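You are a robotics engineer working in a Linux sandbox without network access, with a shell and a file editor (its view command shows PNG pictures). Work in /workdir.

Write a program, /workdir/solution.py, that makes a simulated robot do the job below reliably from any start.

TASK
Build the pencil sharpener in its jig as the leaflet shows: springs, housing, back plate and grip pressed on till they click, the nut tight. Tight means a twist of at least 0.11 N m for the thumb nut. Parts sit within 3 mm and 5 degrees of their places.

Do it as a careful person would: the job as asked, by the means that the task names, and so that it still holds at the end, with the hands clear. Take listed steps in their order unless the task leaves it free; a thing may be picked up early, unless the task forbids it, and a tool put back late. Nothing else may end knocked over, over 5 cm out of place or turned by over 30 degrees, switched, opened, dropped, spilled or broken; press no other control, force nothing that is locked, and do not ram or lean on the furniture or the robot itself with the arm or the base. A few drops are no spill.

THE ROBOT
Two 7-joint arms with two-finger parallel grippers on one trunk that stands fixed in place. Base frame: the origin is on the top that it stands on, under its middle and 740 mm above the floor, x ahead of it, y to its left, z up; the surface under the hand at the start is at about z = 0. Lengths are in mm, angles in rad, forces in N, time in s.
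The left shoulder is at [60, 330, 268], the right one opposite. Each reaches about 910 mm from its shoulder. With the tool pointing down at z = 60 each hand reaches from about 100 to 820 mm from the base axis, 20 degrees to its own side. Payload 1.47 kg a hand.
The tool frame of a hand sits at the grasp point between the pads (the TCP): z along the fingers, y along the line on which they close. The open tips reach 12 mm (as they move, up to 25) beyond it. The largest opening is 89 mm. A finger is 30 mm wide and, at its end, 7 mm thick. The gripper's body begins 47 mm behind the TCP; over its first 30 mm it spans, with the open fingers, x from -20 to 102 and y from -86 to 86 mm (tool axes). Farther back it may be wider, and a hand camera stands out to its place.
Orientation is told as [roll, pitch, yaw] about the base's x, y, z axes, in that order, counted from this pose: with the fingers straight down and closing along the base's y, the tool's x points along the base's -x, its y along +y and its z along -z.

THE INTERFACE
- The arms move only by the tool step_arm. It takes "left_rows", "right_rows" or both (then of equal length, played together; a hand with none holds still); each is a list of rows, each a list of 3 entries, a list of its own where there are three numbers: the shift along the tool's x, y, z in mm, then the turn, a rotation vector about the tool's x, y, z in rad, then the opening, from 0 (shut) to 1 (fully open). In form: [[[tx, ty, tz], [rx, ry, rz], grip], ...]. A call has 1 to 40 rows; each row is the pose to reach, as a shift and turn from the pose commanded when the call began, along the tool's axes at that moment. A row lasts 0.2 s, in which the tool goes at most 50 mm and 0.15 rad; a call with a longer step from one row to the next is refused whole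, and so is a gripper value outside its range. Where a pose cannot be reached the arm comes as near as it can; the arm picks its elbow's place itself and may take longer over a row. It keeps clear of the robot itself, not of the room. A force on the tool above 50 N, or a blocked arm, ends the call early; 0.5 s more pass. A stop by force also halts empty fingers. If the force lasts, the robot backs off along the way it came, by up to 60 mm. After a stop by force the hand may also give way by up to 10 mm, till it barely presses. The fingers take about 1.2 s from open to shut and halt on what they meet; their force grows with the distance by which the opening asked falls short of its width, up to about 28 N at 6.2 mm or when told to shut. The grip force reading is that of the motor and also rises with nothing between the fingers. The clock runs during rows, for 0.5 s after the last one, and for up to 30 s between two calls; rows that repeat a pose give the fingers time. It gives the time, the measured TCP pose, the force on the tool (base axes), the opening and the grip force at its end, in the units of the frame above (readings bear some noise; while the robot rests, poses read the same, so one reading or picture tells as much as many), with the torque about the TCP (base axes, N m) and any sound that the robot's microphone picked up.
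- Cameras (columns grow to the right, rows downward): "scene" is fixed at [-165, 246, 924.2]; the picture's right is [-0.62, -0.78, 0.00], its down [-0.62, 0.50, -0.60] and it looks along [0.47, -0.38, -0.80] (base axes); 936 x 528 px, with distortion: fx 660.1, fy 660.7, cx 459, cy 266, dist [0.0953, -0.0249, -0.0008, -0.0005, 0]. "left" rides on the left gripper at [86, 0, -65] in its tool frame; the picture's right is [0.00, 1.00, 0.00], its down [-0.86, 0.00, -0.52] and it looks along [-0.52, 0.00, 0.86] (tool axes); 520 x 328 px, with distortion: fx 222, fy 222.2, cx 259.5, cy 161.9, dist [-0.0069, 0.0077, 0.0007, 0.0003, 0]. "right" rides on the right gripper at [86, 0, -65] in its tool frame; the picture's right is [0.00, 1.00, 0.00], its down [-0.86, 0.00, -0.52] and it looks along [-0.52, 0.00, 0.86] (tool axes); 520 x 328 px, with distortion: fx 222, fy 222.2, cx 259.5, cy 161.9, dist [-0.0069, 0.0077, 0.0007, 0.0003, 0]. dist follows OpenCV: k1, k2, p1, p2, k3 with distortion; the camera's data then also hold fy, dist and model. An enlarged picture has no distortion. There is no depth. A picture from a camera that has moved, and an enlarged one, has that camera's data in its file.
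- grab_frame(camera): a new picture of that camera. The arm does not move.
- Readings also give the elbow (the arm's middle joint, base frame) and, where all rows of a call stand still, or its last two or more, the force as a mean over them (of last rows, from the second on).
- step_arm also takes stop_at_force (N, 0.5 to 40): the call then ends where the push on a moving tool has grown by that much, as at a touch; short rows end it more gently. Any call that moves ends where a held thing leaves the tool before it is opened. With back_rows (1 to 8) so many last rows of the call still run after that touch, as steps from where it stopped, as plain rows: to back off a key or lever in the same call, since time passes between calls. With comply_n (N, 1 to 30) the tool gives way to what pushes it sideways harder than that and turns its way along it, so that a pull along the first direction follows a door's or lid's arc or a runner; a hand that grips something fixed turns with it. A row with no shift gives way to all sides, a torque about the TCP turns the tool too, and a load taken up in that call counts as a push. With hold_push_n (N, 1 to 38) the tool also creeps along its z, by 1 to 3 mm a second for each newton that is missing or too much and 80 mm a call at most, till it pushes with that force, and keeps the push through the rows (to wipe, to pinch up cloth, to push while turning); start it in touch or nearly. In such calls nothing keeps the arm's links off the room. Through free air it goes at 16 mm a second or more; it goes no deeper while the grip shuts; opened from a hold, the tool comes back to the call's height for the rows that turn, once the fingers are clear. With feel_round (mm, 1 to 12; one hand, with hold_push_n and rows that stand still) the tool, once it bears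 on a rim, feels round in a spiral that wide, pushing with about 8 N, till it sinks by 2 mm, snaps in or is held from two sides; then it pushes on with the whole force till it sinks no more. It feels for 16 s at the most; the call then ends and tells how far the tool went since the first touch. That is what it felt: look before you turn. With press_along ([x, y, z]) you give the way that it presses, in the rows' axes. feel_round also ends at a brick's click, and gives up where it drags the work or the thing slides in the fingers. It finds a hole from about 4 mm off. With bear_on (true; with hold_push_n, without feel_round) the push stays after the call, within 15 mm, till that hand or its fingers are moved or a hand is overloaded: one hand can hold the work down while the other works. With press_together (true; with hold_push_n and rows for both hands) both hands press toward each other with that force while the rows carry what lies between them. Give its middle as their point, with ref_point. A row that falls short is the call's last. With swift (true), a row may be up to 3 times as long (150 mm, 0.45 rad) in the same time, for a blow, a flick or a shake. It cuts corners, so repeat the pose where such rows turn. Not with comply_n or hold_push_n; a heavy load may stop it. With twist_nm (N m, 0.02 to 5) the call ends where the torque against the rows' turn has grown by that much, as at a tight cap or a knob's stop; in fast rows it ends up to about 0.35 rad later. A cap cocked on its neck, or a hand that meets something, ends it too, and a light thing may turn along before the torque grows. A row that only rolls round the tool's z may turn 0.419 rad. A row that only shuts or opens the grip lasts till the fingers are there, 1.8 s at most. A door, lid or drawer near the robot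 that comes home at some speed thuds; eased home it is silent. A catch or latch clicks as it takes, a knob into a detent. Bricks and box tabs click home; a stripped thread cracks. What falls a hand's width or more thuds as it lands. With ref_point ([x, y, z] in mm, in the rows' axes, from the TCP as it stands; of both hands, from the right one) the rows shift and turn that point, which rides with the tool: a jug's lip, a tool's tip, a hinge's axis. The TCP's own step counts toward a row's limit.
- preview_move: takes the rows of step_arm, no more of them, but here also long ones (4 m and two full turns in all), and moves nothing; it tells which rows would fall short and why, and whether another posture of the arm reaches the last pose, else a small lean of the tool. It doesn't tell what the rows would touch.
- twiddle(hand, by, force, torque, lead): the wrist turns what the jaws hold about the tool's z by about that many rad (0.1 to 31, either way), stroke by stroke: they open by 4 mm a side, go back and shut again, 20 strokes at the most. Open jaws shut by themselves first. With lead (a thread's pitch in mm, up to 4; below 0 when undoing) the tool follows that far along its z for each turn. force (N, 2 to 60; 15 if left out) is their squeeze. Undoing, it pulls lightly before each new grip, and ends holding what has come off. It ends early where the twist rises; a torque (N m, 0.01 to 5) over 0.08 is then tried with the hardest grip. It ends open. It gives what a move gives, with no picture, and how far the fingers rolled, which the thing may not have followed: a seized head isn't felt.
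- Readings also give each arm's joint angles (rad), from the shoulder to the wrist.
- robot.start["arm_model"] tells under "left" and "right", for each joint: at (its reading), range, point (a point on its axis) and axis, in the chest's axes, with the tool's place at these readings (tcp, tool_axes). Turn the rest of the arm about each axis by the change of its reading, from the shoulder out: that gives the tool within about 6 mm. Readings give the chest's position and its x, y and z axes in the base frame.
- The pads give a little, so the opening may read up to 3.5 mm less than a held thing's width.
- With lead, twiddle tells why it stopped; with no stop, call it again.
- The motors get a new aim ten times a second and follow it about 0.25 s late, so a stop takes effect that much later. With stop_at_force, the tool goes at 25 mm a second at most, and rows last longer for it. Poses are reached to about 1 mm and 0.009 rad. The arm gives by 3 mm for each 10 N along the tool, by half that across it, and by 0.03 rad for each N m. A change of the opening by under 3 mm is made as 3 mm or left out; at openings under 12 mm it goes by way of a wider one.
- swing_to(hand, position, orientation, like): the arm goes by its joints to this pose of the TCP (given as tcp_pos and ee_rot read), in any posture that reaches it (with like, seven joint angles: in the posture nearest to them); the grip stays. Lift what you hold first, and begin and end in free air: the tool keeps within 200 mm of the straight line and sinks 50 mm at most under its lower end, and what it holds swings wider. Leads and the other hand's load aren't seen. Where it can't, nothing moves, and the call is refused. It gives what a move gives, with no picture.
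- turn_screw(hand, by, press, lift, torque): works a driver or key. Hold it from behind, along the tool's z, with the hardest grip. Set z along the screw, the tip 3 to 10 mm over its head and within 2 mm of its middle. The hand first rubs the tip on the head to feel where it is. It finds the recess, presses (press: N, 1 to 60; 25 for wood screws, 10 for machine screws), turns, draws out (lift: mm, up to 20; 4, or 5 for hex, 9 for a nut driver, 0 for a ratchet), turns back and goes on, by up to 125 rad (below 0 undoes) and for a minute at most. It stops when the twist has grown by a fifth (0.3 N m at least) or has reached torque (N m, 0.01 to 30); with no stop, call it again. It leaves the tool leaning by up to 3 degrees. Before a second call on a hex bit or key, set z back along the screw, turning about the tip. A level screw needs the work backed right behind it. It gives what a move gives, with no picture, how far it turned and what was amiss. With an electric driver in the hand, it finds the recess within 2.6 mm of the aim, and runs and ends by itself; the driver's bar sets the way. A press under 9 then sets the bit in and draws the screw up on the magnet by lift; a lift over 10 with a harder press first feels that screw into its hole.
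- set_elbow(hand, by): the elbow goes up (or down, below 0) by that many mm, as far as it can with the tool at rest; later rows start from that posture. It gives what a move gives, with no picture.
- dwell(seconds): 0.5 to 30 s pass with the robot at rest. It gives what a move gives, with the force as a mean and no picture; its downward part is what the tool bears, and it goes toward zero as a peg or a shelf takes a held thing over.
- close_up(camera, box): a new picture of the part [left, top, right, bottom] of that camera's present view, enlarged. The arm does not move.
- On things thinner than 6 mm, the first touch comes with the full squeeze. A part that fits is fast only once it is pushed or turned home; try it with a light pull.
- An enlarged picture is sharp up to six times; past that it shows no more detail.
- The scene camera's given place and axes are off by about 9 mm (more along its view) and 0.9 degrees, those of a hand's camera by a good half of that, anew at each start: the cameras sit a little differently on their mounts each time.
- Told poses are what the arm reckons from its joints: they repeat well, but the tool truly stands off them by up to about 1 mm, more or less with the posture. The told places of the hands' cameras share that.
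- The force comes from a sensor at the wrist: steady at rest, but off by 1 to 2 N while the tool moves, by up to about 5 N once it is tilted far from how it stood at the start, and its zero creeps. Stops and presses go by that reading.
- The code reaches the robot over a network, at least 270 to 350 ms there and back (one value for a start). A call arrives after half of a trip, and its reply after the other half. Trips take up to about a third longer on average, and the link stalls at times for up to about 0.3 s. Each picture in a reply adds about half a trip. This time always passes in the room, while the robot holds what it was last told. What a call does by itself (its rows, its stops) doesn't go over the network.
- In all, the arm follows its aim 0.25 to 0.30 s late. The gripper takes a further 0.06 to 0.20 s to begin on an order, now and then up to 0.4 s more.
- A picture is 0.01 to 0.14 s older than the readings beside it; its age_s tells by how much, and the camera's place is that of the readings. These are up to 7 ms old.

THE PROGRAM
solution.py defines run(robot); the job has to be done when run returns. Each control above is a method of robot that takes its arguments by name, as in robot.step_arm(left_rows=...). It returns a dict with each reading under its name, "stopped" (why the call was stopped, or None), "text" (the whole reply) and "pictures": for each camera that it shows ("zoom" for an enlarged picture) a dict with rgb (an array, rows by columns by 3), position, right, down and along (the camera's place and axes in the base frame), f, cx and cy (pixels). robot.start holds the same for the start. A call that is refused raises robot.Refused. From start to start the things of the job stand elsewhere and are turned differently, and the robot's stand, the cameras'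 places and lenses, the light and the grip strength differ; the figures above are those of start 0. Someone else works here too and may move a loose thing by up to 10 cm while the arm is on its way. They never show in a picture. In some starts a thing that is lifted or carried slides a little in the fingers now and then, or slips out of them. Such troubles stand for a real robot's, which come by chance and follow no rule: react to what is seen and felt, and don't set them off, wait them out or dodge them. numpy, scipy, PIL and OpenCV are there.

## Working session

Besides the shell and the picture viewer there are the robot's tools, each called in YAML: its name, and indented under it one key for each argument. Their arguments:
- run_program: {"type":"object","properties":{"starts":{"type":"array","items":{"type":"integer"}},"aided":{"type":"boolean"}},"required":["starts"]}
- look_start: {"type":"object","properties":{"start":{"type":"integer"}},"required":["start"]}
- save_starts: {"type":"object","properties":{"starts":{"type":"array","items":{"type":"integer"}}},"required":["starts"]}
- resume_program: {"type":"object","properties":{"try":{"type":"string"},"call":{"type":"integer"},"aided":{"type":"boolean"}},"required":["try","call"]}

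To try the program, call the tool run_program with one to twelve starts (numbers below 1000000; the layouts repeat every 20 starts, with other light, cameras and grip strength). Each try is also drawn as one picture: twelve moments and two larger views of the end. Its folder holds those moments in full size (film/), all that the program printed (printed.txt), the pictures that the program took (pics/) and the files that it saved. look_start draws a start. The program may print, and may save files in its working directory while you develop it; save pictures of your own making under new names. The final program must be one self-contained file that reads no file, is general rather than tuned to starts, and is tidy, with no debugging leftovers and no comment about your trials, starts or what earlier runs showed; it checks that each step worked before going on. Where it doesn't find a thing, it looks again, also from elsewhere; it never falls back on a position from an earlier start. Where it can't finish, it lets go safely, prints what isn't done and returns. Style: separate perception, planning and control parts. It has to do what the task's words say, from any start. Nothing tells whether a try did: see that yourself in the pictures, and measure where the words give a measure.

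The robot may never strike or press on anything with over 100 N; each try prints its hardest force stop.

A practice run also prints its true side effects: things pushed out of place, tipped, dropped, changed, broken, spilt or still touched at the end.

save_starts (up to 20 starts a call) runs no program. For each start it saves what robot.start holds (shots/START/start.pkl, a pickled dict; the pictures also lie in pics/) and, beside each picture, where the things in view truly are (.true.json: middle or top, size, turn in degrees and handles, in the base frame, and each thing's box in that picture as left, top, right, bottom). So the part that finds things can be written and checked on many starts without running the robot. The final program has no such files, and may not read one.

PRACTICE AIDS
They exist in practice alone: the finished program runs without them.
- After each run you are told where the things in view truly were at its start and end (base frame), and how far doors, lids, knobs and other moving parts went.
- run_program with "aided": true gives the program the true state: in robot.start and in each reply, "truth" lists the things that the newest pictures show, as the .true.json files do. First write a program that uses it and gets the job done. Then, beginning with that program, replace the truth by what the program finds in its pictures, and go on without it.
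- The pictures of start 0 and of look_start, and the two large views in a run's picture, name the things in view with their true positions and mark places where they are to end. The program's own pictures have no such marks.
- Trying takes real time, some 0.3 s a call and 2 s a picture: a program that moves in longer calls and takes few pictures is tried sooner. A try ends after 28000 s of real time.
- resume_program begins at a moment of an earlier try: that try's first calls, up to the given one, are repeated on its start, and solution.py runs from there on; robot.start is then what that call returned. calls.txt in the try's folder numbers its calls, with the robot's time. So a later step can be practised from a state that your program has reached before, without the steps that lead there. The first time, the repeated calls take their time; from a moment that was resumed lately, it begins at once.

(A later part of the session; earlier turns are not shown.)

```bash
cd /workdir && cat src/35_search.py src/38_world.py
```

```text
# Bounds on brightness, red over green and yellow over blue, as logarithms of the ratios to the table.
TINTS = {"teal": ((-3, -3, -3), (0.2, -0.1, 0.0)), "red": ((-3, 0.25, 0.0), (0.3, 3, 3)),
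         "brass": ((-1, 0.04, 0.3), (1, 0.4, 1.2)), "wood": ((-0.5, 0.05, 0.15), (0.5, 0.25, 0.5)),
         "cream": ((-0.1, -0.02, 0.06), (1, 0.15, 0.3)), "black": ((-3, -0.2, -0.2), (-0.25, 0.2, 0.2))}


class EdgeMap:
    """The edges in some views as they would lie on a level plane, at 1 mm a pixel; directions are kept as doubled angles."""

    def __init__(self, views, low, high, z, known=()):
        self.low = np.floor(low)
        size = (np.ceil(high) - self.low).astype(int)
        self.edges, seen = np.zeros((*size[::-1], 2), np.float32), np.zeros(size[::-1], np.float32)
        for view in views:
            outline = view.onto_plane(view.size * [(0, 0), (1, 0), (1, 1), (0, 1)], z)[:, :2] - self.low
            first, last = outline.min(0).clip(0, size).astype(int), outline.max(0).clip(0, size).astype(int)
            if (last - first > 8).all():
                edges, weight = self._flattened(view, view.free_of(known), self.low + first, last - first, z)
                window = np.s_[first[1]:last[1], first[0]:last[0]]
                self.edges[window] += edges * weight[..., None]
                seen[window] += weight
        self.edges /= np.maximum(seen, 0.05)[..., None]

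    @staticmethod
    def _flattened(view, mask, corner, size, z):
        x, y = np.meshgrid(corner[0] + np.arange(size[0]), corner[1] + np.arange(size[1]))
        points = np.dstack([x, y, np.full(x.shape, z)])
        pixels = view.project(points).astype(np.float32)
        height = view.pose[2, 3] - z
        weight = (height / np.linalg.norm(points - view.pose[:3, 3], axis=2)) ** 2
        weight *= (weight > 0.2) * cv2.remap(mask, pixels[..., 0], pixels[..., 1], cv2.INTER_NEAREST)
        picture = cv2.GaussianBlur(view.channels, (0, 0), max(0.5, 0.4 * view.focal / height))
        picture = cv2.remap(picture, pixels[..., 0], pixels[..., 1], cv2.INTER_LINEAR, borderMode=cv2.BORDER_REPLICATE)
        picture = cv2.GaussianBlur(picture, (0, 0), 0.7)
        gx, gy = (cv2.Scharr(picture, -1, dx, 1 - dx, scale=1 / 32) for dx in (1, 0))
        doubled = np.dstack([(gx * gx - gy * gy).sum(2), (2 * gx * gy).sum(2)])
        floor = (0.025 * (picture[..., :1] + 25.0)) ** 2
        return doubled / (np.linalg.norm(doubled, axis=2, keepdims=True) + floor), weight.astype(np.float32)

    def matches(self, points, tangents, weights, period, count):
        """The best places and yaws, as (score, x, y, yaw), for a flat figure that repeats after that period."""
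        middle = (points.min(0) + points.max(0)) / 2
        radius = np.linalg.norm(points - middle, axis=1).max()
        cell = int(np.clip(round(radius / 16), 1, 4))
        rows, columns = np.array(self.edges.shape[:2]) // cell
        edges = self.edges[:rows * cell, :columns * cell].reshape(rows, cell, columns, cell, 2).mean((1, 3))
        half = int(radius / cell) + 2
        edges = cv2.copyMakeBorder(edges, half, half, half, half, cv2.BORDER_CONSTANT)
        direction, found = 2 * np.arctan2(tangents[:, 0], -tangents[:, 1]), []
        for yaw in np.arange(0, period, 2 * cell / radius) if period else [0.0]:
            turn = flat(yaw=yaw)[:2, :2]
            column, row = np.round((points - middle) @ turn.T / cell).astype(int).T + half
            figure = np.zeros((2 * half + 1, 2 * half + 1, 2), np.float32)
            np.add.at(figure, (row, column), np.c_[np.cos(direction + 2 * yaw), np.sin(direction + 2 * yaw)] * weights[:, None])
            scores = cv2.matchTemplate(edges, figure, cv2.TM_CCORR) / weights.sum()
            for _ in range(count if not period else 3):
                _, score, _, place = cv2.minMaxLoc(scores)
                cv2.circle(scores, place, max(6, half // 2), -1.0, -1)
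                centre = self.low + (np.array(place) + 0.5) * cell - 0.5
                found.append((score, centre, yaw, centre - turn @ middle))
        best = []
        for score, centre, yaw, origin in sorted(found, key=lambda match: -match[0]):
            if all(np.linalg.norm(centre - c) > radius / 2 or abs(wrap(yaw - a, period or 1)) > 0.6 for _, c, a, _ in best):
                best.append((score, centre, yaw, origin))
                if len(best) == count:
                    break
        return [(score, *origin, yaw) for score, _, yaw, origin in best]


def main_face(shape):
    """The height at which the shape has the most level edges, and those edges."""
    points, tangents, _, radius, weights = shape.edges
    heights = np.where(np.abs(tangents[:, 2]) < 0.01, points[:, 2] + radius, np.inf)
    levels = np.unique(heights[np.isfinite(heights)].round())[::-1]
    z = max(levels, key=lambda level: weights[np.abs(heights - level) < 1.6].sum())
    near = np.abs(heights - z) < 1.6
    return float(np.mean(heights[near])), points[near, :2], tangents[near, :2], weights[near]


def best_views(views, shape, pose, count):
    """The views that show most of a thing, and largest."""
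    points = apply(pose, shape.edges[0][::7])

    def worth(view):
        pixels = view.project(points)
        column, row = pixels[view.contains(pixels)].astype(int).T
        return (view.clear[row, column].sum() / len(points)) ** 2 * view.focal / np.linalg.norm(pose[:3, 3] - view.pose[:3, 3])

    worths = np.array([worth(view) for view in views])
    return [views[i] for i in np.argsort(-worths)[:count] if worths[i] > 0.05]


def share_in_view(views, shape, pose, others):
    points = apply(pose, shape.edges[0][::5] + (0, 0, 0.5))
    seen = [(view.sample(view.clear, points) > 0.5) & ~hidden(points, view.pose[:3, 3], others)
            for view in best_views(views, shape, pose, 3)]
    return float(np.any(seen, 0).mean()) if seen else 0.0


def colour_match(views, shape, pose, others):
    """The share of its top faces that show the right tint beside the grey table, for the worst of a shape's colours."""
    matches, bodies = {}, [(shape, pose), *others]
    beside = apply(pose, at_height(circle(0, 0, shape.radius + 8), 0.5))
    for view in views:
        table = view.tints(beside, bodies)
        for prism in shape.prisms:
            if prism.colour in TINTS and len(table) > 3:
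                tints = view.tints(apply(pose, prism.face(2 * shape.spacing) + (0, 0, 0.5)), bodies) - np.median(table, 0)
                low, high = TINTS[prism.colour]
                matches.setdefault(prism.colour, []).extend(((tints > low) & (tints < high)).all(1))
    return min([float(np.mean(found)) for found in matches.values() if len(found) > 5], default=1.0)


def examine(views, shape, pose, turns, others):
    """Fits a thing that may stand at about this pose; the score tells how well edges and colours agree."""
    views = best_views(views, shape, pose, 3)
    spread = (4, 4, 0.05, 1e-4, 1e-4, 1e-4 if turns == ROUND else 0.06)
    fit = refine(views, shape, pose, spread, others, (2.5, 1.5, 0.8, 0.6), width=0.6)
    return replace(fit, score=fit.score * min(1.0, 0.3 + 1.4 * colour_match(views, shape, fit.pose, others)))


def search(views, shape, turns, low, high, others):
    """The best fit for a thing that stands in full view on the table, within a rectangle and apart from the others."""
    face, points, tangents, weights = main_face(shape)
    edges = EdgeMap(views, low, high, TABLE_HEIGHT + face, others)
    matches = edges.matches(points, tangents, weights, 0.0 if turns == ROUND else 2 * np.pi / turns, 6)
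    fits = [examine(views, shape, flat(x, y, TABLE_HEIGHT, yaw), turns, others)
            for score, x, y, yaw in matches if score > 0.6 * matches[0][0]]
    best = best_of(fit for fit in fits if share_in_view(views, shape, fit.pose, others) > 0.8)
    if turns == 1 and best.score > 0.2:
        middle = flat(*(shape.prisms[0].corner_min + shape.prisms[0].corner_max) / 2)
        poses = [best.pose @ middle @ flat(yaw=quarter * np.pi / 2) @ inverse(middle) for quarter in (1, 2, 3)]
        best = best_of([best, *(examine(views, shape, pose, turns, others) for pose in poses)])
    return best


def rough_shifts(views, shape, pose):
    """The shifts of a thing (x, y) and of the camera on its mount (x, y, z) that explain where each view shows the thing."""
    face, points, tangents, weights = main_face(shape)
    place, turn = pose[:2, 3], pose[:2, :2].T
    rows, misses = [np.eye(5) / 5], [np.zeros(5)]
    for view in views:
        edges = EdgeMap([view], place - 150, place + 150, pose[2, 3] + face)
        seen = np.array(edges.matches(points @ turn, tangents @ turn, weights, 0.0, 1)[0][1:3])
        sight = pose[:3, 3] - view.pose[:3, 3]
        if np.linalg.norm(seen - place) < 60:
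            rows.append(np.c_[turn.T, np.c_[-np.eye(2), sight[:2] / sight[2]] @ view.pose[:3, :3]])
            misses.append(seen - place)
    return np.linalg.lstsq(np.vstack(rows), np.concatenate(misses), rcond=None)[0]


def calibrate(views, shape, pose, others, mount):
    """Fits the camera's mount, together with the pose of a thing that it has seen with the hand at several headings."""
    spread = np.array([10, 10, 0.05, 0.002, 0.002, 0.1, 7, 7, 7, 0.01, 0.01, 0.01])
    offset = np.zeros(12)
    offset[[0, 1, 6, 7, 8]] = rough_shifts(views, shape, pose)
    for width in (4, 3, 2, 1.2, 0.7, 0.4, 0.25, 0.2, 0.2, None):
        frame = pose @ from_vector(offset[:6])
        for view in views:
            view.pose = view.hand @ mount @ from_vector(offset[6:])
        if width:
            traces = traces_of(views, shape, frame, others, width)
            jacobians = [np.c_[sensitivities(t, frame), -sensitivities(t, t.view.pose)] for t in traces]
            offset += settle(traces, jacobians, width, spread, offset)
    return rate(views, shape, frame, others), mount @ from_vector(offset[6:])


def find_leaflet(view, jig):
    """The leaflet is the bright board beyond the jig."""
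    light = cv2.morphologyEx(view.channels[..., 0], cv2.MORPH_CLOSE, np.ones((9, 9)))
    picture = cv2.merge([np.log(cv2.GaussianBlur(light, (0, 0), 1.5) + 10), view.clear])
    points, _, outward = (column[::3] for column in LEAFLET.shape.edges[:3])
    places = at_height(grid((120, -300), (460, 300), 8), 0)
    best = Fit(jig, 0.0)
    for yaw in np.arange(-0.7, 0.71, 0.03):
        inner, outer = (view.sample(picture, apply(jig, places[:, None] + apply(flat(yaw=yaw), points + reach * outward)))
                        for reach in (-8, 8))
        seen = inner[..., 1] * outer[..., 1]
        scores = ((inner[..., 0] - outer[..., 0]).clip(-0.2, 0.2) * seen).sum(1) / (0.2 * seen.sum(1) + 4)
        best = best_of([best, Fit(jig @ flat(*places[scores.argmax()], yaw), float(scores.max()))])
    return replace(best, pose=refine([view], LEAFLET.shape, best.pose, (5, 5, 0.1, 1e-4, 1e-4, 0.02), widths=(4, 2.5)).pose)


class World:
    """Where the things stand, which parts are still on their pegs, and which are in the jig."""

    AREA = np.array([(-280, -580), (220, 520)])
    SEEN = 0.3

    def __init__(self, bases):
        self.stand = [(TRUNK, flat())] + [(ARM_BASE, flat(*base)) for base in bases]
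        self.poses, self.last_seen, self.pegged, self.fitted = {}, {}, list(PEGS), []
        self.table = np.zeros((0, 2))

    @property
    def frame(self):
        """The jig's frame, or a place ahead of the robot as long as the jig isn't found."""
        return self.poses.get(JIG, flat(280))

    @property
    def top(self):
        """The height of what is built so far."""
        return max(self.poses[part][2, 3] + part.shape.height for part in [JIG, *self.fitted])

    def bodies(self, *without):
        return [(thing.shape, pose) for thing, pose in self.poses.items() if thing not in without]

    def around(self, pose, *without):
        """The bodies that may hide something at this place."""
        return [(shape, at) for shape, at in self.stand + self.bodies(LEAFLET, *without) if distance(at, pose) < shape.radius + 140]

    def members(self, thing):
        """The thing itself and what sits fast on it."""
        riders = {BLOCK: self.pegged, JIG: [part for part in self.fitted if part not in TURNING]}
        return [thing] + riders.get(thing, [])

    def shape(self, thing):
        """A thing's shape with all that sits fast on it."""
        if thing is BLOCK:
            return joined([(BLOCK.shape, flat())] + [(part.shape, PEGS[part]) for part in self.pegged])
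        if thing is JIG and self.fitted:
            return joined([(part.shape, inverse(self.frame) @ self.poses[part]) for part in self.members(JIG)])
        return thing.shape

    def holder(self, part):
        return BLOCK if part in self.pegged else part

    def loose(self):
        """The things that stand on the table by themselves, the largest first."""
        things = [BLOCK] + [part for part in STEPS if part not in self.pegged + self.fitted]
        return sorted(things, key=lambda thing: -len(thing.shape.tops) * thing.shape.spacing ** 2)

    def put(self, thing, pose):
        """Notes where a thing is; what is on the block or in the jig goes with it."""
        if thing is BLOCK:
            self.poses.update({part: pose @ PEGS[part] for part in self.pegged})
        if thing is JIG:
            self.poses.update({part: pose @ inverse(self.frame) @ self.poses[part] for part in self.fitted})
        self.poses[thing] = self.last_seen[thing] = pose
        if abs(pose[2, 3]) < 3:
            self.table = np.r_[self.table, apply(pose, thing.shape.corners[::3])[:, :2]]

    def forget(self, thing):
        for member in self.members(thing):
            self.poses.pop(member, None)

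    def lift(self, part):
        """Notes that a part is in a hand."""
        self.forget(part)
        self.pegged = [other for other in self.pegged if other is not part]

    def cells(self):
        """Points all over the part of the table where things may stand."""
        return apply(self.frame, at_height(grid(*self.AREA, 25), 0))

    def spot(self, thing, views):
        """Searches the views for a thing whose place isn't known."""
        cells = self.cells()[:, :2]
        fit = search(views, self.shape(thing), thing.turns, cells.min(0), cells.max(0), self.stand + self.bodies())
        if fit.score > thing.sure:
            self.put(thing, flat(*fit.pose[:2, 3], TABLE_HEIGHT, yaw_of(fit.pose)))

    def review(self, views):
        """Forgets the loose things that these views don't show where they were."""
        for thing in self.loose():
            if thing in self.poses:
                shape, pose = self.shape(thing), self.poses[thing]
                others = self.around(pose, *self.members(thing))
                if share_in_view(views, shape, pose, others) > 0.8:
                    fit = examine(views, shape, pose, thing.turns, others)
                    if fit.score < 0.8 * thing.sure or distance(fit.pose, pose) > 6:
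                        self.forget(thing)

    def locate(self, thing, views, doubt):
        """Measures a thing's place from near by, given how far off it may be; tells whether it is there."""
        shape, pose = self.shape(thing), self.poses[thing]
        spread = (doubt, doubt, 0.1, 1e-4, 1e-4, 1e-4 if thing.turns == ROUND else 0.03 * doubt)
        widths = (2.5, 1.5, 0.8, 0.4, 0.2, 0.2)[0 if doubt > 2 else 1:]
        fit = refine(views, shape, pose, spread, self.around(pose, *self.members(thing)), widths)
        if fit.score > self.SEEN:
            self.put(thing, upright(fit.pose))
        return fit.score > self.SEEN

    def locate_jig(self, views, extra):
        others = extra + [(part.shape, self.poses[part]) for part in self.fitted if part in TURNING]
        fit = refine(views, self.shape(JIG), self.frame, (0.7, 0.7, 0.3, 1e-4, 1e-4, 0.003), others, (0.8, 0.4, 0.2, 0.2))
        if fit.score > self.SEEN:
            self.put(JIG, upright(fit.pose))

    def locate_fitted(self, part, views, extra):
        """Measures how a part sits in the jig.  The spindle leans in its bush and turns by itself."""
        pose = self.poses[part]
        others = extra + self.around(pose, part)
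        if part is SPINDLE:
            fit, *turned = (refine(views, part.shape, pose @ flat(yaw=turn), (0.4, 0.4, 0.05, 0.015, 0.015, 0.1), others,
                                   (1.2, 0.8, 0.4, 0.2, 0.15), pivot=pose @ flat(z=10)) for turn in (0, -0.25, 0.25))
            fit = best_of(turned) if best_of(turned).score > fit.score + 0.02 else fit
        else:
            spread = (0.5, 0.5, 0.05, 1e-4, 1e-4, 1e-4 if part.turns == ROUND else 0.03)
            fit = refine(views, part.shape, pose, spread, others, (0.8, 0.4, 0.2, 0.2))
        if fit.score > 0.9 * part.sure:
            self.poses[part] = fit.pose
        if part is SPINDLE and ROLLER in self.fitted:
            self.poses[ROLLER] = self.target(ROLLER, SPINDLE, 28)

    def seated(self, part, views):
        """Whether the views show a part in its seat."""
        pose = self.poses[part]
        spread = (1, 1, 0.3, 0.015, 0.03 if part is CRANK else 0.015, 1e-4 if part.turns == ROUND else 0.05)
        fit = refine(views, part.shape, pose, spread, self.around(pose, part))
        if fit.score < self.SEEN or distance(fit.pose, pose) > 2.2:
            return False
        if part not in (CRANK, NUT):
            self.locate_fitted(part, views, [])
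        return True

    def locate_crank(self, views):
        """Finds which way the crank points; gives the angle from its place, or None."""
        seat = self.frame @ CRANK.seat
        others = self.around(seat, CRANK, GRIP)
        shape = joined([(CRANK.shape, flat())] + [(GRIP.shape, inverse(CRANK.seat) @ GRIP.seat)] * (GRIP in self.fitted))
        guesses = [rate(views, shape, seat @ flat(yaw=yaw), others, 1.5) for yaw in np.arange(0, 2 * np.pi, 0.1)]
        fit = best_of(refine(views, shape, guess.pose, (0.5, 0.5, 0.3, 0.005, 0.03, 0.1), others)
                      for guess in sorted(guesses, key=lambda guess: -guess.score)[:4])
        if fit.score < self.SEEN:
            return None
        self.poses[CRANK] = flat(*fit.pose[:2, 3], seat[2, 3], yaw_of(fit.pose))
        self.poses.update({part: self.poses[CRANK] @ inverse(CRANK.seat) @ part.seat for part in (NUT, GRIP) if part in self.fitted})
        return wrap(yaw_of(fit.pose) - yaw_of(seat))

    def locate_held(self, part, grasp, held, views):
        """A part's pose in the hand's frame, and whether it has slid from how it was held.  It slides in the plane of the pads."""
        hand = views[0].hand
        pose, pivot = hand @ held, hand @ flat(-grasp.aside, 0, 6 - finger_reach(grasp.width))
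        others, twist = self.around(pose, part), 1e-4 if part.turns == ROUND else 0.1
        firm = refine(views, part.shape, pose, (1, 1, 0.2, 0.003, 0.01, twist if part is SPINDLE else twist / 5), others, pivot=pivot)
        loose = best_of(refine(views, part.shape, pivot @ flat(z=drop) @ leaning(tip) @ inverse(pivot) @ pose,
                               (3, 1, 3, 0.003, 0.12, twist), others, (2, 1.2, 0.8, 0.4, 0.2, 0.2), pivot)
                        for drop, tip in product((0, -5), (0, -0.2, 0.2)))
        slid = loose.score > firm.score + 0.08
        fit = loose if slid else firm
        return replace(fit, pose=inverse(hand) @ fit.pose), slid

    def target(self, part, base, height):
        """Where a part has to go, judged by the part that it meets on its way down from that height."""
        seat = self.frame @ part.seat
        met, last = (self.poses[other] @ inverse(other.seat) @ part.seat for other in (base, part.halts[-1][1]))
        turns_with_it = part.turns != ROUND and part.halts[-1][1].turns != ROUND
        return flat(*apply(met, (0, 0, height / 2))[:2], seat[2, 3], yaw_of(last if turns_with_it else seat))
```

```bash
cd /workdir && cat src/40_plan.py src/50_control.py
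```

```text
# =============================================================================
# Planning
# =============================================================================

def polar(base, hand):
    """A hand pose about an arm's base: radius, azimuth, height, turn (0 with the camera outermost) and lean."""
    dx, dy = hand[:2, 3] - base
    azimuth, heading = np.arctan2(dy, dx), yaw_of(hand)
    axis = (flat(yaw=-heading) @ hand)[:3, 2]
    return np.array([np.hypot(dx, dy), azimuth, hand[2, 3], wrap(heading - azimuth - np.pi), np.arctan2(-axis[0], axis[2])])


def from_polar(base, radius, azimuth, z, turn=0.0, lean=0.0):
    return flat(*base, 0, azimuth) @ flat(radius, 0, z, np.pi + turn) @ leaning(lean)


def turned(base, pose, turn):
    """An upright hand at that pose's place, with this turn."""
    return from_polar(base, *polar(base, pose)[:3], turn)


def drawn_back(hand, height):
    return hand @ flat(z=height / hand[2, 2])


class Kinematics:
    """An arm's joints.  The arm is always kept with its elbow straight above the line from its base to its wrist."""

    FREE = [0, 1, 3, 4, 5, 6]
    SHOULDER, ELBOW, WRIST = 1, 3, 5

    def __init__(self, model, chest):
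        self.rest, self.limits = np.array(model["at"]), np.array(model["range"])
        self.points, self.axes = np.add(model["point"], chest), unit(np.array(model["axis"]))
        self.hand = rigid(Rotation.from_matrix(np.transpose(model["tool_axes"]) * TOOL_AXES).as_matrix(), np.add(model["tcp"], chest))
        self.base = self.points[0, :2]

    def chain(self, angles):
        """The hand's pose, and each joint's place and axis."""
        pose, points, axes = np.eye(4), [], []
        for point, axis, turn in zip(self.points, self.axes, Rotation.from_rotvec(self.axes * np.c_[angles - self.rest]).as_matrix()):
            points.append(apply(pose, point))
            axes.append(pose[:3, :3] @ axis)
            pose = pose @ rigid(turn, point - turn @ point)
        return pose @ self.hand, np.array(points), np.array(axes)

    def skeleton(self, angles):
        """Points along the arm from the shoulder to the hand."""
        hand, points, _ = self.chain(angles)
        knots = [*points[[self.SHOULDER, self.ELBOW, self.WRIST]], *apply(hand, [(0, 0, 220), (-30, 0, 60), (0, 0, 30)])]
        return np.vstack([np.linspace(a, b, 8) for a, b in zip(knots, knots[1:])])

    def solve(self, goal):
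        """The joint angles for a hand pose, or None."""
        _, azimuth, _, turn, _ = polar(self.base, goal)
        angles = np.array([azimuth * np.sign(self.axes[0, 2]), 0.0, 0.0, 2.0, 0.0, 1.15, 0.0])
        angles[6] = turn * np.sign(self.chain(angles)[2][6, 2])
        for _ in range(40):
            pose, points, axes = self.chain(angles)
            miss = np.r_[goal[:3, 3] - pose[:3, 3], 300 * to_vector(goal @ inverse(pose))[3:]]
            if np.abs(miss).max() < 0.2:
                angles[[4, 6]] = wrap(angles[[4, 6]])
                inside = (angles > self.limits[:, 0] + 0.02) & (angles < self.limits[:, 1] - 0.02)
                return angles if inside.all() else None
            jacobian = np.c_[np.cross(axes, pose[:3, 3] - points), 300 * axes][self.FREE].T
            step = jacobian.T @ np.linalg.solve(jacobian @ jacobian.T + 100 * np.eye(6), miss)
            angles[self.FREE] += step / max(1.0, 3 * np.abs(step).max())
        return None


class Obstacles:
    """Points that a hand has to keep away from, given in clouds with a margin each."""

    def __init__(self, clouds):
        self.points = np.vstack([points for points, _ in clouds])
        self.margins = np.concatenate([np.full(len(points), margin) for points, margin in clouds])

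    def room(self, boxes, hands, enough=10.0):
        """The least distance beyond the margins from a hand, made of these boxes, at any of these poses."""
        boxes = np.array(boxes)
        low, high = boxes[:, [0, 2, 4]], np.c_[boxes[:, [1, 3]], np.full(len(boxes), 290)]
        least = enough
        for hand in hands:
            local = apply(inverse(hand), self.points)
            near = np.maximum(low.min(0) - local, local - high.max(0)).max(1) < self.margins + least
            if near.any():
                outside = np.maximum(low - local[near, None], local[near, None] - high).clip(0)
                gaps = np.linalg.norm(outside, axis=2).min(1)
                least = min(least, float((gaps - self.margins[near] - (gaps == 0)).min()))
            if least < 0:
                break
        return least

    def spare(self, skeleton, radius=55.0):
        """Whether an arm's links between the elbow and the hand keep clear of all but its own shoulder."""
        tall = (self.points[:, 2] > 200) & (np.linalg.norm(self.points[:, :2] - skeleton[0, :2], axis=1) > 100)
        links = skeleton[8:24]
        return bool((np.linalg.norm(links[:, None] - self.points[tall], axis=2) - self.margins[tall] > radius).all())


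@dataclass
class Pick:
    """A way to take a part; turn is that between the part as it lies and its look-alike that the grasp refers to."""
    arm: "Arm"
    part: Part
    grasp: Grasp
    turn: float
    to_fit: bool
    cost: float

    def hand(self, pose):
        return pose @ flat(yaw=self.turn) @ self.grasp.hand

    def hover(self, pose, top):
        """The hand drawn back from its grasp, with the tips well over that height."""
        return drawn_back(self.hand(pose), top + 25 - pose[2, 3] - self.grasp.tip)


@dataclass
class Load:
    """A part in a hand: how it was taken, its pose in the hand's frame then and now, and how often it was tried in its seat."""
    pick: Pick
    taken: np.ndarray
    held: np.ndarray
    tries: int = 0

    @property
    def ready(self):
        """Whether the part is held as it has to be to be fitted.  The spindle can't be set down and taken again."""
        slide = self.held @ self.pick.grasp.hand
        spot = inverse(self.pick.grasp.hand) @ flat(self.pick.grasp.x, self.pick.grasp.y, self.pick.grasp.tip)
        askew = tilt_of(slide) > 0.1 or distance(slide @ spot, spot) > 3.5
        return self.pick.part is SPINDLE or (self.pick.to_fit and self.tries < 2 and not askew)

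    @property
    def pose(self):
        return self.pick.arm.pose @ self.held

    @property
    def box(self):
        corners = apply(self.held, self.pick.part.shape.corners)
        (x0, y0, z0), (x1, y1, _) = corners.min(0), corners.max(0)
        return x0, x1, y0, y1, z0

    def hand_for(self, pose):
        """The hand's pose that brings the part there; the hand stays upright unless the part has tipped in it."""
        return pose @ inverse(self.held if tilt_of(self.held) > 0.03 else upright(self.held))


class Planner:
    """Chooses grasps, ways, places to look from and places to set a part down."""

    ROOM_ENDS = np.array([420, 570])
    LEANS_AND_ASIDES = [(0.0, 0), (0.15, 8), (0.3, 12), (0.45, 13), (0.6, 14), (0.3, 7), (0.36, 4), (0.4, 1)]
    MOST_TURN = 2.85

    def __init__(self, world, builder, helper):
        self.world, self.builder, self.helper = world, builder, helper
        self.refused = []
        self.parked = {arm: arm.joints.skeleton(arm.joints.solve(self.parking(arm))) for arm in (builder, helper)}

    def obstacles(self, arm, margin=0.0, without=()):
        """The things on the table, the robot's stand, and the other arm where it is parked."""
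        clouds = [(apply(pose, shape.tops), margin) for shape, pose in self.world.bodies(*without)]
        clouds += [(apply(pose, shape.tops), 0.0) for shape, pose in self.world.stand]
        return Obstacles(clouds + [(self.parked[self.helper if arm is self.builder else self.builder], 60.0)])

    def has_room(self, arm, angles, obstacles):
        """Whether the elbow and the hand stay inside the work area, and the links clear of the obstacles."""
        skeleton = arm.joints.skeleton(angles)
        return (apply(inverse(self.world.frame), skeleton)[:, :2] < self.ROOM_ENDS).all() and obstacles.spare(skeleton)

    def can_stand(self, arm, hand):
        angles = arm.joints.solve(hand)
        return angles is not None and self.has_room(arm, angles, self.obstacles(arm, without=self.world.poses))

    def reaches(self, arm, hand):
        """Near its base an arm gets a little farther in than its usual posture allows; the finger tips are kept off the bases."""
        radius, azimuth, z, turn, lean = polar(arm.base, hand)
        tips = apply(hand, list(product((-16, 16), (-15, 15), [-24])))
        if min(np.linalg.norm(tips - (*each.base, 58), axis=1).min() for each in self.parked) < 82:
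            return False
        if abs(turn) > self.MOST_TURN or any(arm is who and distance(hand, pose) < 12 and np.trace(hand @ inverse(pose)) > 3.985
                                              for who, pose in self.refused):
            return False
        return self.can_stand(arm, from_polar(arm.base, radius + (38 if radius < 230 else 0), azimuth, z, turn, lean))

    def route(self, arm, goal, boxes):
        """The lowest clear way to a pose: straight moves up, swings by the joints, straight moves down.  None if there is none.

        To get past the trunk, the hand may swing round tucked in close to the arm's base.
        """
        obstacles = self.obstacles(arm, 12.0)
        for tucked, level in product((False, True), (100, 150, 220, 290) if LEAFLET in self.world.poses else (290,)):
            height = level - min(box[4] for box in boxes)
            rise, descent = (self.ramp(arm, pose, height) for pose in (arm.aim, goal))
            first, last = polar(arm.base, rise[-1]), polar(arm.base, descent[-1])
            places = list(np.linspace(first, last, 2 + int(abs(last[1] - first[1]) / 1.2)))
            if tucked:
                places = [first, *((185, *place[1:]) for place in places), last]
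            stops = [from_polar(arm.base, *place) for place in places]
            if obstacles.room(boxes, steps_along(rise, 30, 1) + steps_along(descent, 30, 1)) > 0 and self.can_swing(arm, stops, boxes, obstacles):
                return rise, stops[1:], descent[::-1] + [goal]
        return None

    def can_swing(self, arm, stops, boxes, obstacles):
        """Whether the arm keeps clear as it goes by its joints from one of these poses to the next."""
        postures = [arm.joints.solve(stop) for stop in stops]
        if any(angles is None for angles in postures):
            return False
        passed = [angles for a, b in zip(postures, postures[1:]) for angles in np.linspace(a, b, 14)]
        return (obstacles.room(boxes, (arm.joints.chain(angles)[0] for angles in passed)) > 0
                and all(self.has_room(arm, angles, obstacles) for angles in passed[3::2]))

    @staticmethod
    def parking(arm):
        return from_polar(arm.base, 260, 0, 600)

    @staticmethod
    def ramp(arm, hand, height):
        """From a pose up to where the arm can swing at that height."""
        radius, azimuth, z, turn, lean = polar(arm.base, hand)
        height, swing_radius = max(z, height), np.clip(radius, 260, 700 - 0.4 * max(z, height))
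        lifted = shifted(hand, dz=min(height - z, 40 if radius < 260 else 120))
        return [lifted, from_polar(arm.base, swing_radius, azimuth, height, np.clip(turn, -2.95, 2.95), lean)]

    def options(self, part, pose, to_fit):
        """All ways to take a part: by the builder as it has to be held to be fitted, or else by either arm in any way."""
        turns = np.arange(part.turns) * 2 * np.pi / part.turns
        if part.turns == ROUND:
            turns += polar(self.builder.base, pose)[1] - yaw_of(pose)
        if to_fit:
            seat = self.world.frame @ part.seat
            usable = [grasp for grasp in part.grasps if self.reaches(self.builder, seat @ grasp.hand)]
            holds = [(self.builder, grasp, 0.8 * rank) for rank, grasp in enumerate(usable[:1] if part.turns > 1 else usable)]
        else:
            own = [*part.handles, *part.grasps] if part.turns == 1 else part.handles or part.grasps[:1]
            holds = [(arm, replace(grasp, lean=lean, aside=aside), 0.7 * (grasp.width < 10) + 3 * (arm is self.helper)
                      + 3 * lean + max(0.0, (PAD_HALF_WIDTH - aside) * np.tan(lean) - 1.5) / 2)
                     for arm in (self.builder, self.helper) for grasp in own for lean, aside in self.LEANS_AND_ASIDES]
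        picks = [Pick(arm, part, grasp, turn, to_fit, cost) for arm, grasp, cost in holds for turn in turns]
        for pick in picks:
            pick.cost += 0.25 * abs(polar(pick.arm.base, pick.hand(pose))[3])
        return sorted(picks, key=lambda pick: pick.cost)

    def best_pick(self, part, pose, to_fit):
        """The cheapest way to take a part at that pose, a tight one costing more; None if there is none."""
        obstacles = {arm: self.obstacles(arm, without=[part]) for arm in (self.builder, self.helper)}
        itself = Obstacles([(apply(pose, part.shape.tops), 0.0)])
        best = None
        for pick in self.options(part, pose, to_fit):
            if best and pick.cost > best.cost:
                break
            boxes, hands = hand_boxes(pick.grasp.opening), [pick.hand(pose), pick.hover(pose, pose[2, 3] + part.shape.height)]
            room = obstacles[pick.arm].room(boxes, hands)
            pick.cost += 0.3 * max(0.0, 8 - room)
            if room > 2 and (not best or pick.cost < best.cost) and itself.room(boxes, hands[:1]) > 1 and self.reaches(pick.arm, hands[0]):
                best = pick
        return best

    def pick(self, part):
        pose = self.world.poses[part]
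        return self.best_pick(part, pose, True) or (None if part is SPINDLE else self.best_pick(part, pose, False))

    def spots(self, load):
        """Hand poses at which to set the held part down so that the builder can take it to fit it; near and roomy ones first."""
        arm, part, table = load.pick.arm, load.pick.part, self.world.table
        obstacles = self.obstacles(arm)
        taken = cKDTree(obstacles.points[obstacles.points[:, 2] < 130, :2])
        cells = grid(table.min(0), table.max(0), 20)
        radii = np.linalg.norm(cells - self.builder.base, axis=1)
        apart = np.min([np.linalg.norm(cells - pose[:2, 3], axis=1) for _, pose in self.world.stand], axis=0)
        room = taken.query(cells)[0]
        usable = (Delaunay(table).find_simplex(cells) >= 0) & (radii > 235) & (radii < 640) & (apart > 170) & (room > 25)
        costs = np.linalg.norm(cells - arm.aim[:2, 3], axis=1) - 6 * room.clip(0, 25 + part.shape.radius)
        carried = arm.aim @ load.held
        middle = apply(carried, part.shape.corners).mean(0)[:2]
        for dearest, count in ((0.65, 60), (3.0, 300)):
            for cell, eighth in product(cells[usable][np.argsort(costs[usable])[:count]], (0, 1, -1, 2, -2, 3, -3, 4)):
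                move = flat(*cell, TABLE_HEIGHT - carried[2, 3], eighth * np.pi / 4) @ flat(*-middle)
                pose = upright(move @ carried)
                hand = load.hand_for(pose)
                if (taken.query(apply(pose, part.shape.tops)[:, :2])[0].min() > 15
                        and obstacles.room(hand_boxes(load.pick.grasp.opening), [hand]) > 6 and self.reaches(arm, hand)):
                    again = self.best_pick(part, pose, True)
                    if again and again.cost < dearest:
                        yield hand

    def viewpoints(self, cells, wanted):
        """Poses from which the builder's camera sees most of the wanted cells of the table, best first."""
        arm, options = self.builder, []
        focal, centre, _ = arm.lens
        bodies = self.world.stand + self.world.bodies(LEAFLET, *STEPS)
        for radius, azimuth in ((r, a) for r in (290, 400, 520) for a in np.arange(-2.4, 2.5, 0.4)):
            for turn in (-2.4, -1.2, 0.0, 1.2, 2.4):
                hand = from_polar(arm.base, radius, azimuth, Arm.LOOKOUT_HEIGHT, turn)
                if (apply(inverse(self.world.frame), hand[:3, 3]) < (*World.AREA[1] + 50, np.inf)).all():
                    camera = hand @ arm.mount
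                    local = apply(inverse(camera), cells)
                    pixels = centre + focal * local[:, :2] / np.maximum(local[:, 2:], 1.0)
                    seen = ((pixels > (15, 15)) & (pixels < (505, 225))).all(1) & (np.linalg.norm(local, axis=1) < 640)
                    seen[seen] = ~hidden(cells[seen], camera[:3, 3], bodies)
                    options.append((hand, seen))
        return [hand for hand, seen in sorted(options, key=lambda option: -wanted[option[1]].sum())]

    def calibration_views(self, arm):
        """Poses round the jig that show it from all sides."""
        above = self.world.frame @ flat(-21, 0, max(160, self.world.top + 50), np.pi)
        return [above @ flat(0, side) for side in (-130, 130)] + [turned(arm.base, above, turn) for turn in (-2.3, -0.75, 0.8, 2.35)]

    def over_nut(self, turn):
        """The builder's pose with the fingers beside the thumb nut, clear of the crank."""
        return turned(self.builder.base, self.world.frame @ flat(z=NUT.seat[2, 3] + 5.5 + finger_reach(24)), turn)

    def crank_stop(self):
        """The helper's way to where its shut fingers lie in the crank's path, and the turn and angle of a stroke clear of it."""
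        frame, helper = self.world.frame, self.helper
        for azimuth in (1.48, 1.1, 1.85, 0.7):
            stop = frame @ flat(yaw=azimuth) @ flat(39, 0, 100) @ leaning(-1.2) @ flat(z=finger_reach(0), yaw=-np.pi / 2)
            way = [shifted(stop @ flat(z=90), dz=120), stop @ flat(z=90), stop]
            obstacles = self.obstacles(helper, 5.0, [JIG, *self.world.fitted])
            if (all(self.can_stand(helper, pose) for pose in way)
                    and self.can_swing(helper, [helper.aim, way[0]], hand_boxes(0), obstacles)):
                towards = wrap(yaw_of(frame) + azimuth - polar(self.builder.base, frame)[1])
                first, last = max((towards - 1.1, -2.8), (2.8, towards + 1.1), key=lambda span: span[0] - span[1])
                return way, first, min(2.2, first - last)
        return None


# =============================================================================
# Control
# =============================================================================

class Setback(Exception):
    """Something went wrong in a step, which is then begun again."""


class Unreachable(Setback):
    """The arm can't get to a pose."""


class Stuck(Exception):
    """A step can't be done."""


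class Arm:
    """One arm with its gripper and camera.  It keeps count of the pose last commanded, as rows start from that."""

    ROW_SHIFT, ROW_TURN, ROWS = 45.0, 0.14, 40
    LOOKOUT_HEIGHT = 330.0

    def __init__(self, robot, side):
        self.robot, self.side = robot, side
        self.reading = robot.start
        self.joints = Kinematics(robot.start["arm_model"][side], robot.start["chest position"])
        self.base = self.joints.base
        self.aim, self.grip = self.pose, 1.0
        picture = robot.start["pictures"][side]
        self.told_mount = inverse(self.pose) @ rigid(camera_axes(picture), picture["position"])
        self.mount, self.calibrated = self.told_mount, False
        self.lens = picture["f"], np.array([picture["cx"], picture["cy"]]), np.array(picture["rgb"].shape[1::-1])
        self.load_width = None
        self.sounds = []

    def read(self, name):
        return np.array(self.reading[f"{self.side}_{name}"], float)

    @property
    def pose(self):
        return rigid(Rotation.from_euler("xyz", self.read("ee_rot")).as_matrix(), self.read("tcp_pos"))

    @property
    def opening(self):
        return float(self.read("grip_width"))

    def call(self, control, **arguments):
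        """Orders a move; returns why it was stopped, or None."""
        try:
            self.reading = getattr(self.robot, control)(**arguments)
        except self.robot.Refused as refusal:
            raise Unreachable(f"the {self.side} arm refused a move: {refusal}") from refusal
        if self.reading.get("heard"):
            self.sounds.append(self.reading["heard"])
        return self.reading["stopped"]

    def check_load(self):
        if self.load_width is not None and self.opening < self.load_width - min(3.5, self.load_width / 2):
            self.load_width = None
            raise Setback("the part slipped out of the fingers")

    def rows(self, poses):
        steps = [to_vector(inverse(self.aim) @ pose) for pose in poses]
        return {f"{self.side}_rows": [[(TOOL_AXES * s[:3]).tolist(), (TOOL_AXES * s[3:]).tolist(), self.grip] for s in steps]}

    def can_follow(self, poses):
        """Whether the joints, and the robot's own body, let the hand pass through these poses."""
        path = steps_along([self.aim, *poses], self.ROW_SHIFT, self.ROW_TURN)[:self.ROWS]
        return "every row is in reach" in self.robot.preview_move(**self.rows(path))["text"]

    def follow(self, poses, stride=ROW_SHIFT, **options):
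        """Moves through the poses in straight lines; returns why the move ended early, or None."""
        path = steps_along([self.aim, *poses], stride, self.ROW_TURN)
        for first in range(0, len(path), self.ROWS):
            part = path[first:first + self.ROWS]
            stopped = self.call("step_arm", **self.rows(part), **options)
            if not stopped and distance(self.pose, part[-1]) > 15:
                stopped = "the arm fell short"
            self.aim = nearest_on([self.aim, *part], self.pose) if stopped else part[-1]
            self.check_load()
            if stopped:
                return stopped
        return None

    def go(self, poses, **options):
        """A move that has to get through."""
        stopped = self.follow(poses, **options)
        if stopped:
            raise Setback(f"a move of the {self.side} arm ended early: {stopped}")

    def swing(self, goal):
        """Goes by the joints, into the posture with the elbow straight above the line from the base to the hand."""
        like = self.joints.solve(goal)
        stopped = self.call("swing_to", hand=self.side, position=goal[:3, 3].tolist(), like=None if like is None else like.tolist(),
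                            orientation=Rotation.from_matrix(goal[:3, :3]).as_euler("xyz").tolist())
        self.aim = self.pose if stopped else goal
        self.check_load()
        if stopped:
            raise Setback(f"a swing of the {self.side} arm ended early: {stopped}")

    def arrive(self, goal, wiggle=0.025):
        """Comes to the pose from a little above and aside in yaw, since very small steps are not made."""
        for _ in range(3):
            stopped = self.follow([goal @ flat(0, 0, 3.5, wiggle), goal], stop_at_force=6)
            miss = to_vector(inverse(goal) @ self.pose)
            if stopped or (np.hypot(*miss[:2]) < 0.3 and np.abs(miss[3:]).max() < 0.006):
                break
            self.aim = self.pose

    def open_to(self, width):
        self.grip, self.load_width = float(np.clip(width / FULL_OPENING, 0, 1)), None
        self.call("step_arm", **self.rows([self.aim]))

    def press(self, most=30.0, step=3.0):
        """Pushes straight down till there is a click, and eases off; tells whether it clicked.

        The arm bends outwards as it pushes, so the aim leans inwards to match.
        """
        start, rest, heard = self.pose, self.read("ft_force"), len(self.sounds)
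        outward = unit(start[:2, 3] - self.base)
        for _ in range(9):
            force = self.read("ft_force") - rest
            if "snap" in self.sounds[heard:] or force[2] > most:
                break
            drift = self.pose[:2, 3] - start[:2, 3] - 0.15 * force[:2]
            self.follow([shifted(self.aim, *(-0.25 * step * outward - 0.7 * drift), -step)] * 2)
        self.follow([shifted(start, dz=self.pose[2, 3] - start[2, 3] - 0.5)])
        return "snap" in self.sounds[heard:]

    def roll(self, angle, **options):
        """Shuts the fingers and turns about the hand's axis, anticlockwise as seen from above."""
        self.grip = 0.0
        turns = np.r_[np.zeros(7), np.linspace(0, angle, 2 + int(abs(angle) / 0.405))[1:]]
        rows = [[[0, 0, 0], [0, 0, -turn], self.grip] for turn in turns.tolist()]
        stopped = self.call("step_arm", **{f"{self.side}_rows": rows}, **options)
        self.aim = self.pose
        return stopped

    def twiddle(self, angle, lead, torque):
        stopped = self.call("twiddle", hand=self.side, by=angle, lead=lead, torque=torque)
        self.aim, self.grip = self.pose, self.opening / FULL_OPENING
        return stopped

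    def picture(self, box):
        picture = self.robot.close_up(camera=self.side, box=[float(v) for v in box])["pictures"]["zoom"]
        hand = rigid(camera_axes(picture) @ self.told_mount[:3, :3].T, self.read("tcp_pos"))
        return View(picture, hand, self.mount, self.opening)

    def picture_of(self, points, margin=4.0):
        """The largest picture that holds these points."""
        focal, centre, size = self.lens
        local = apply(inverse(self.pose @ self.mount), points)
        pixels = (centre + focal * local[:, :2] / np.maximum(local[:, 2:], 1.0)).clip(0, size)
        low, high = pixels.min(0) - margin, pixels.max(0) + margin
        span = size * np.clip(((high - low) / size).max(), 1 / 6, 1)
        corner = ((low + high - span) / 2).clip(0, size - span)
        return self.picture([*corner, *(corner + span)])

    def whole_picture(self):
        return self.picture([0, 0, *self.lens[2]])

    def panorama(self):
        """Enlarged pictures of all that lies above the fingers in the camera's view."""
        return [self.picture([left, top, left + 200, top + 126]) for top in (0, 114) for left in (0, 160, 320)]


def camera_axes(picture):
    return Rotation.from_matrix(np.c_[picture["right"], picture["down"], picture["along"]]).as_matrix()


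def nearest_on(path, pose):
    """The pose on the path that lies nearest to the given one."""
    options = []
    for a, b in zip(path, path[1:]):
        run = b[:3, 3] - a[:3, 3]
        options.append(between(a, b, np.clip((pose[:3, 3] - a[:3, 3]) @ run / (run @ run + 1e-9), 0, 1)))
    return min(options, key=lambda option: np.linalg.norm(to_vector(inverse(option) @ pose) * [1, 1, 1, 30, 30, 30]))
```

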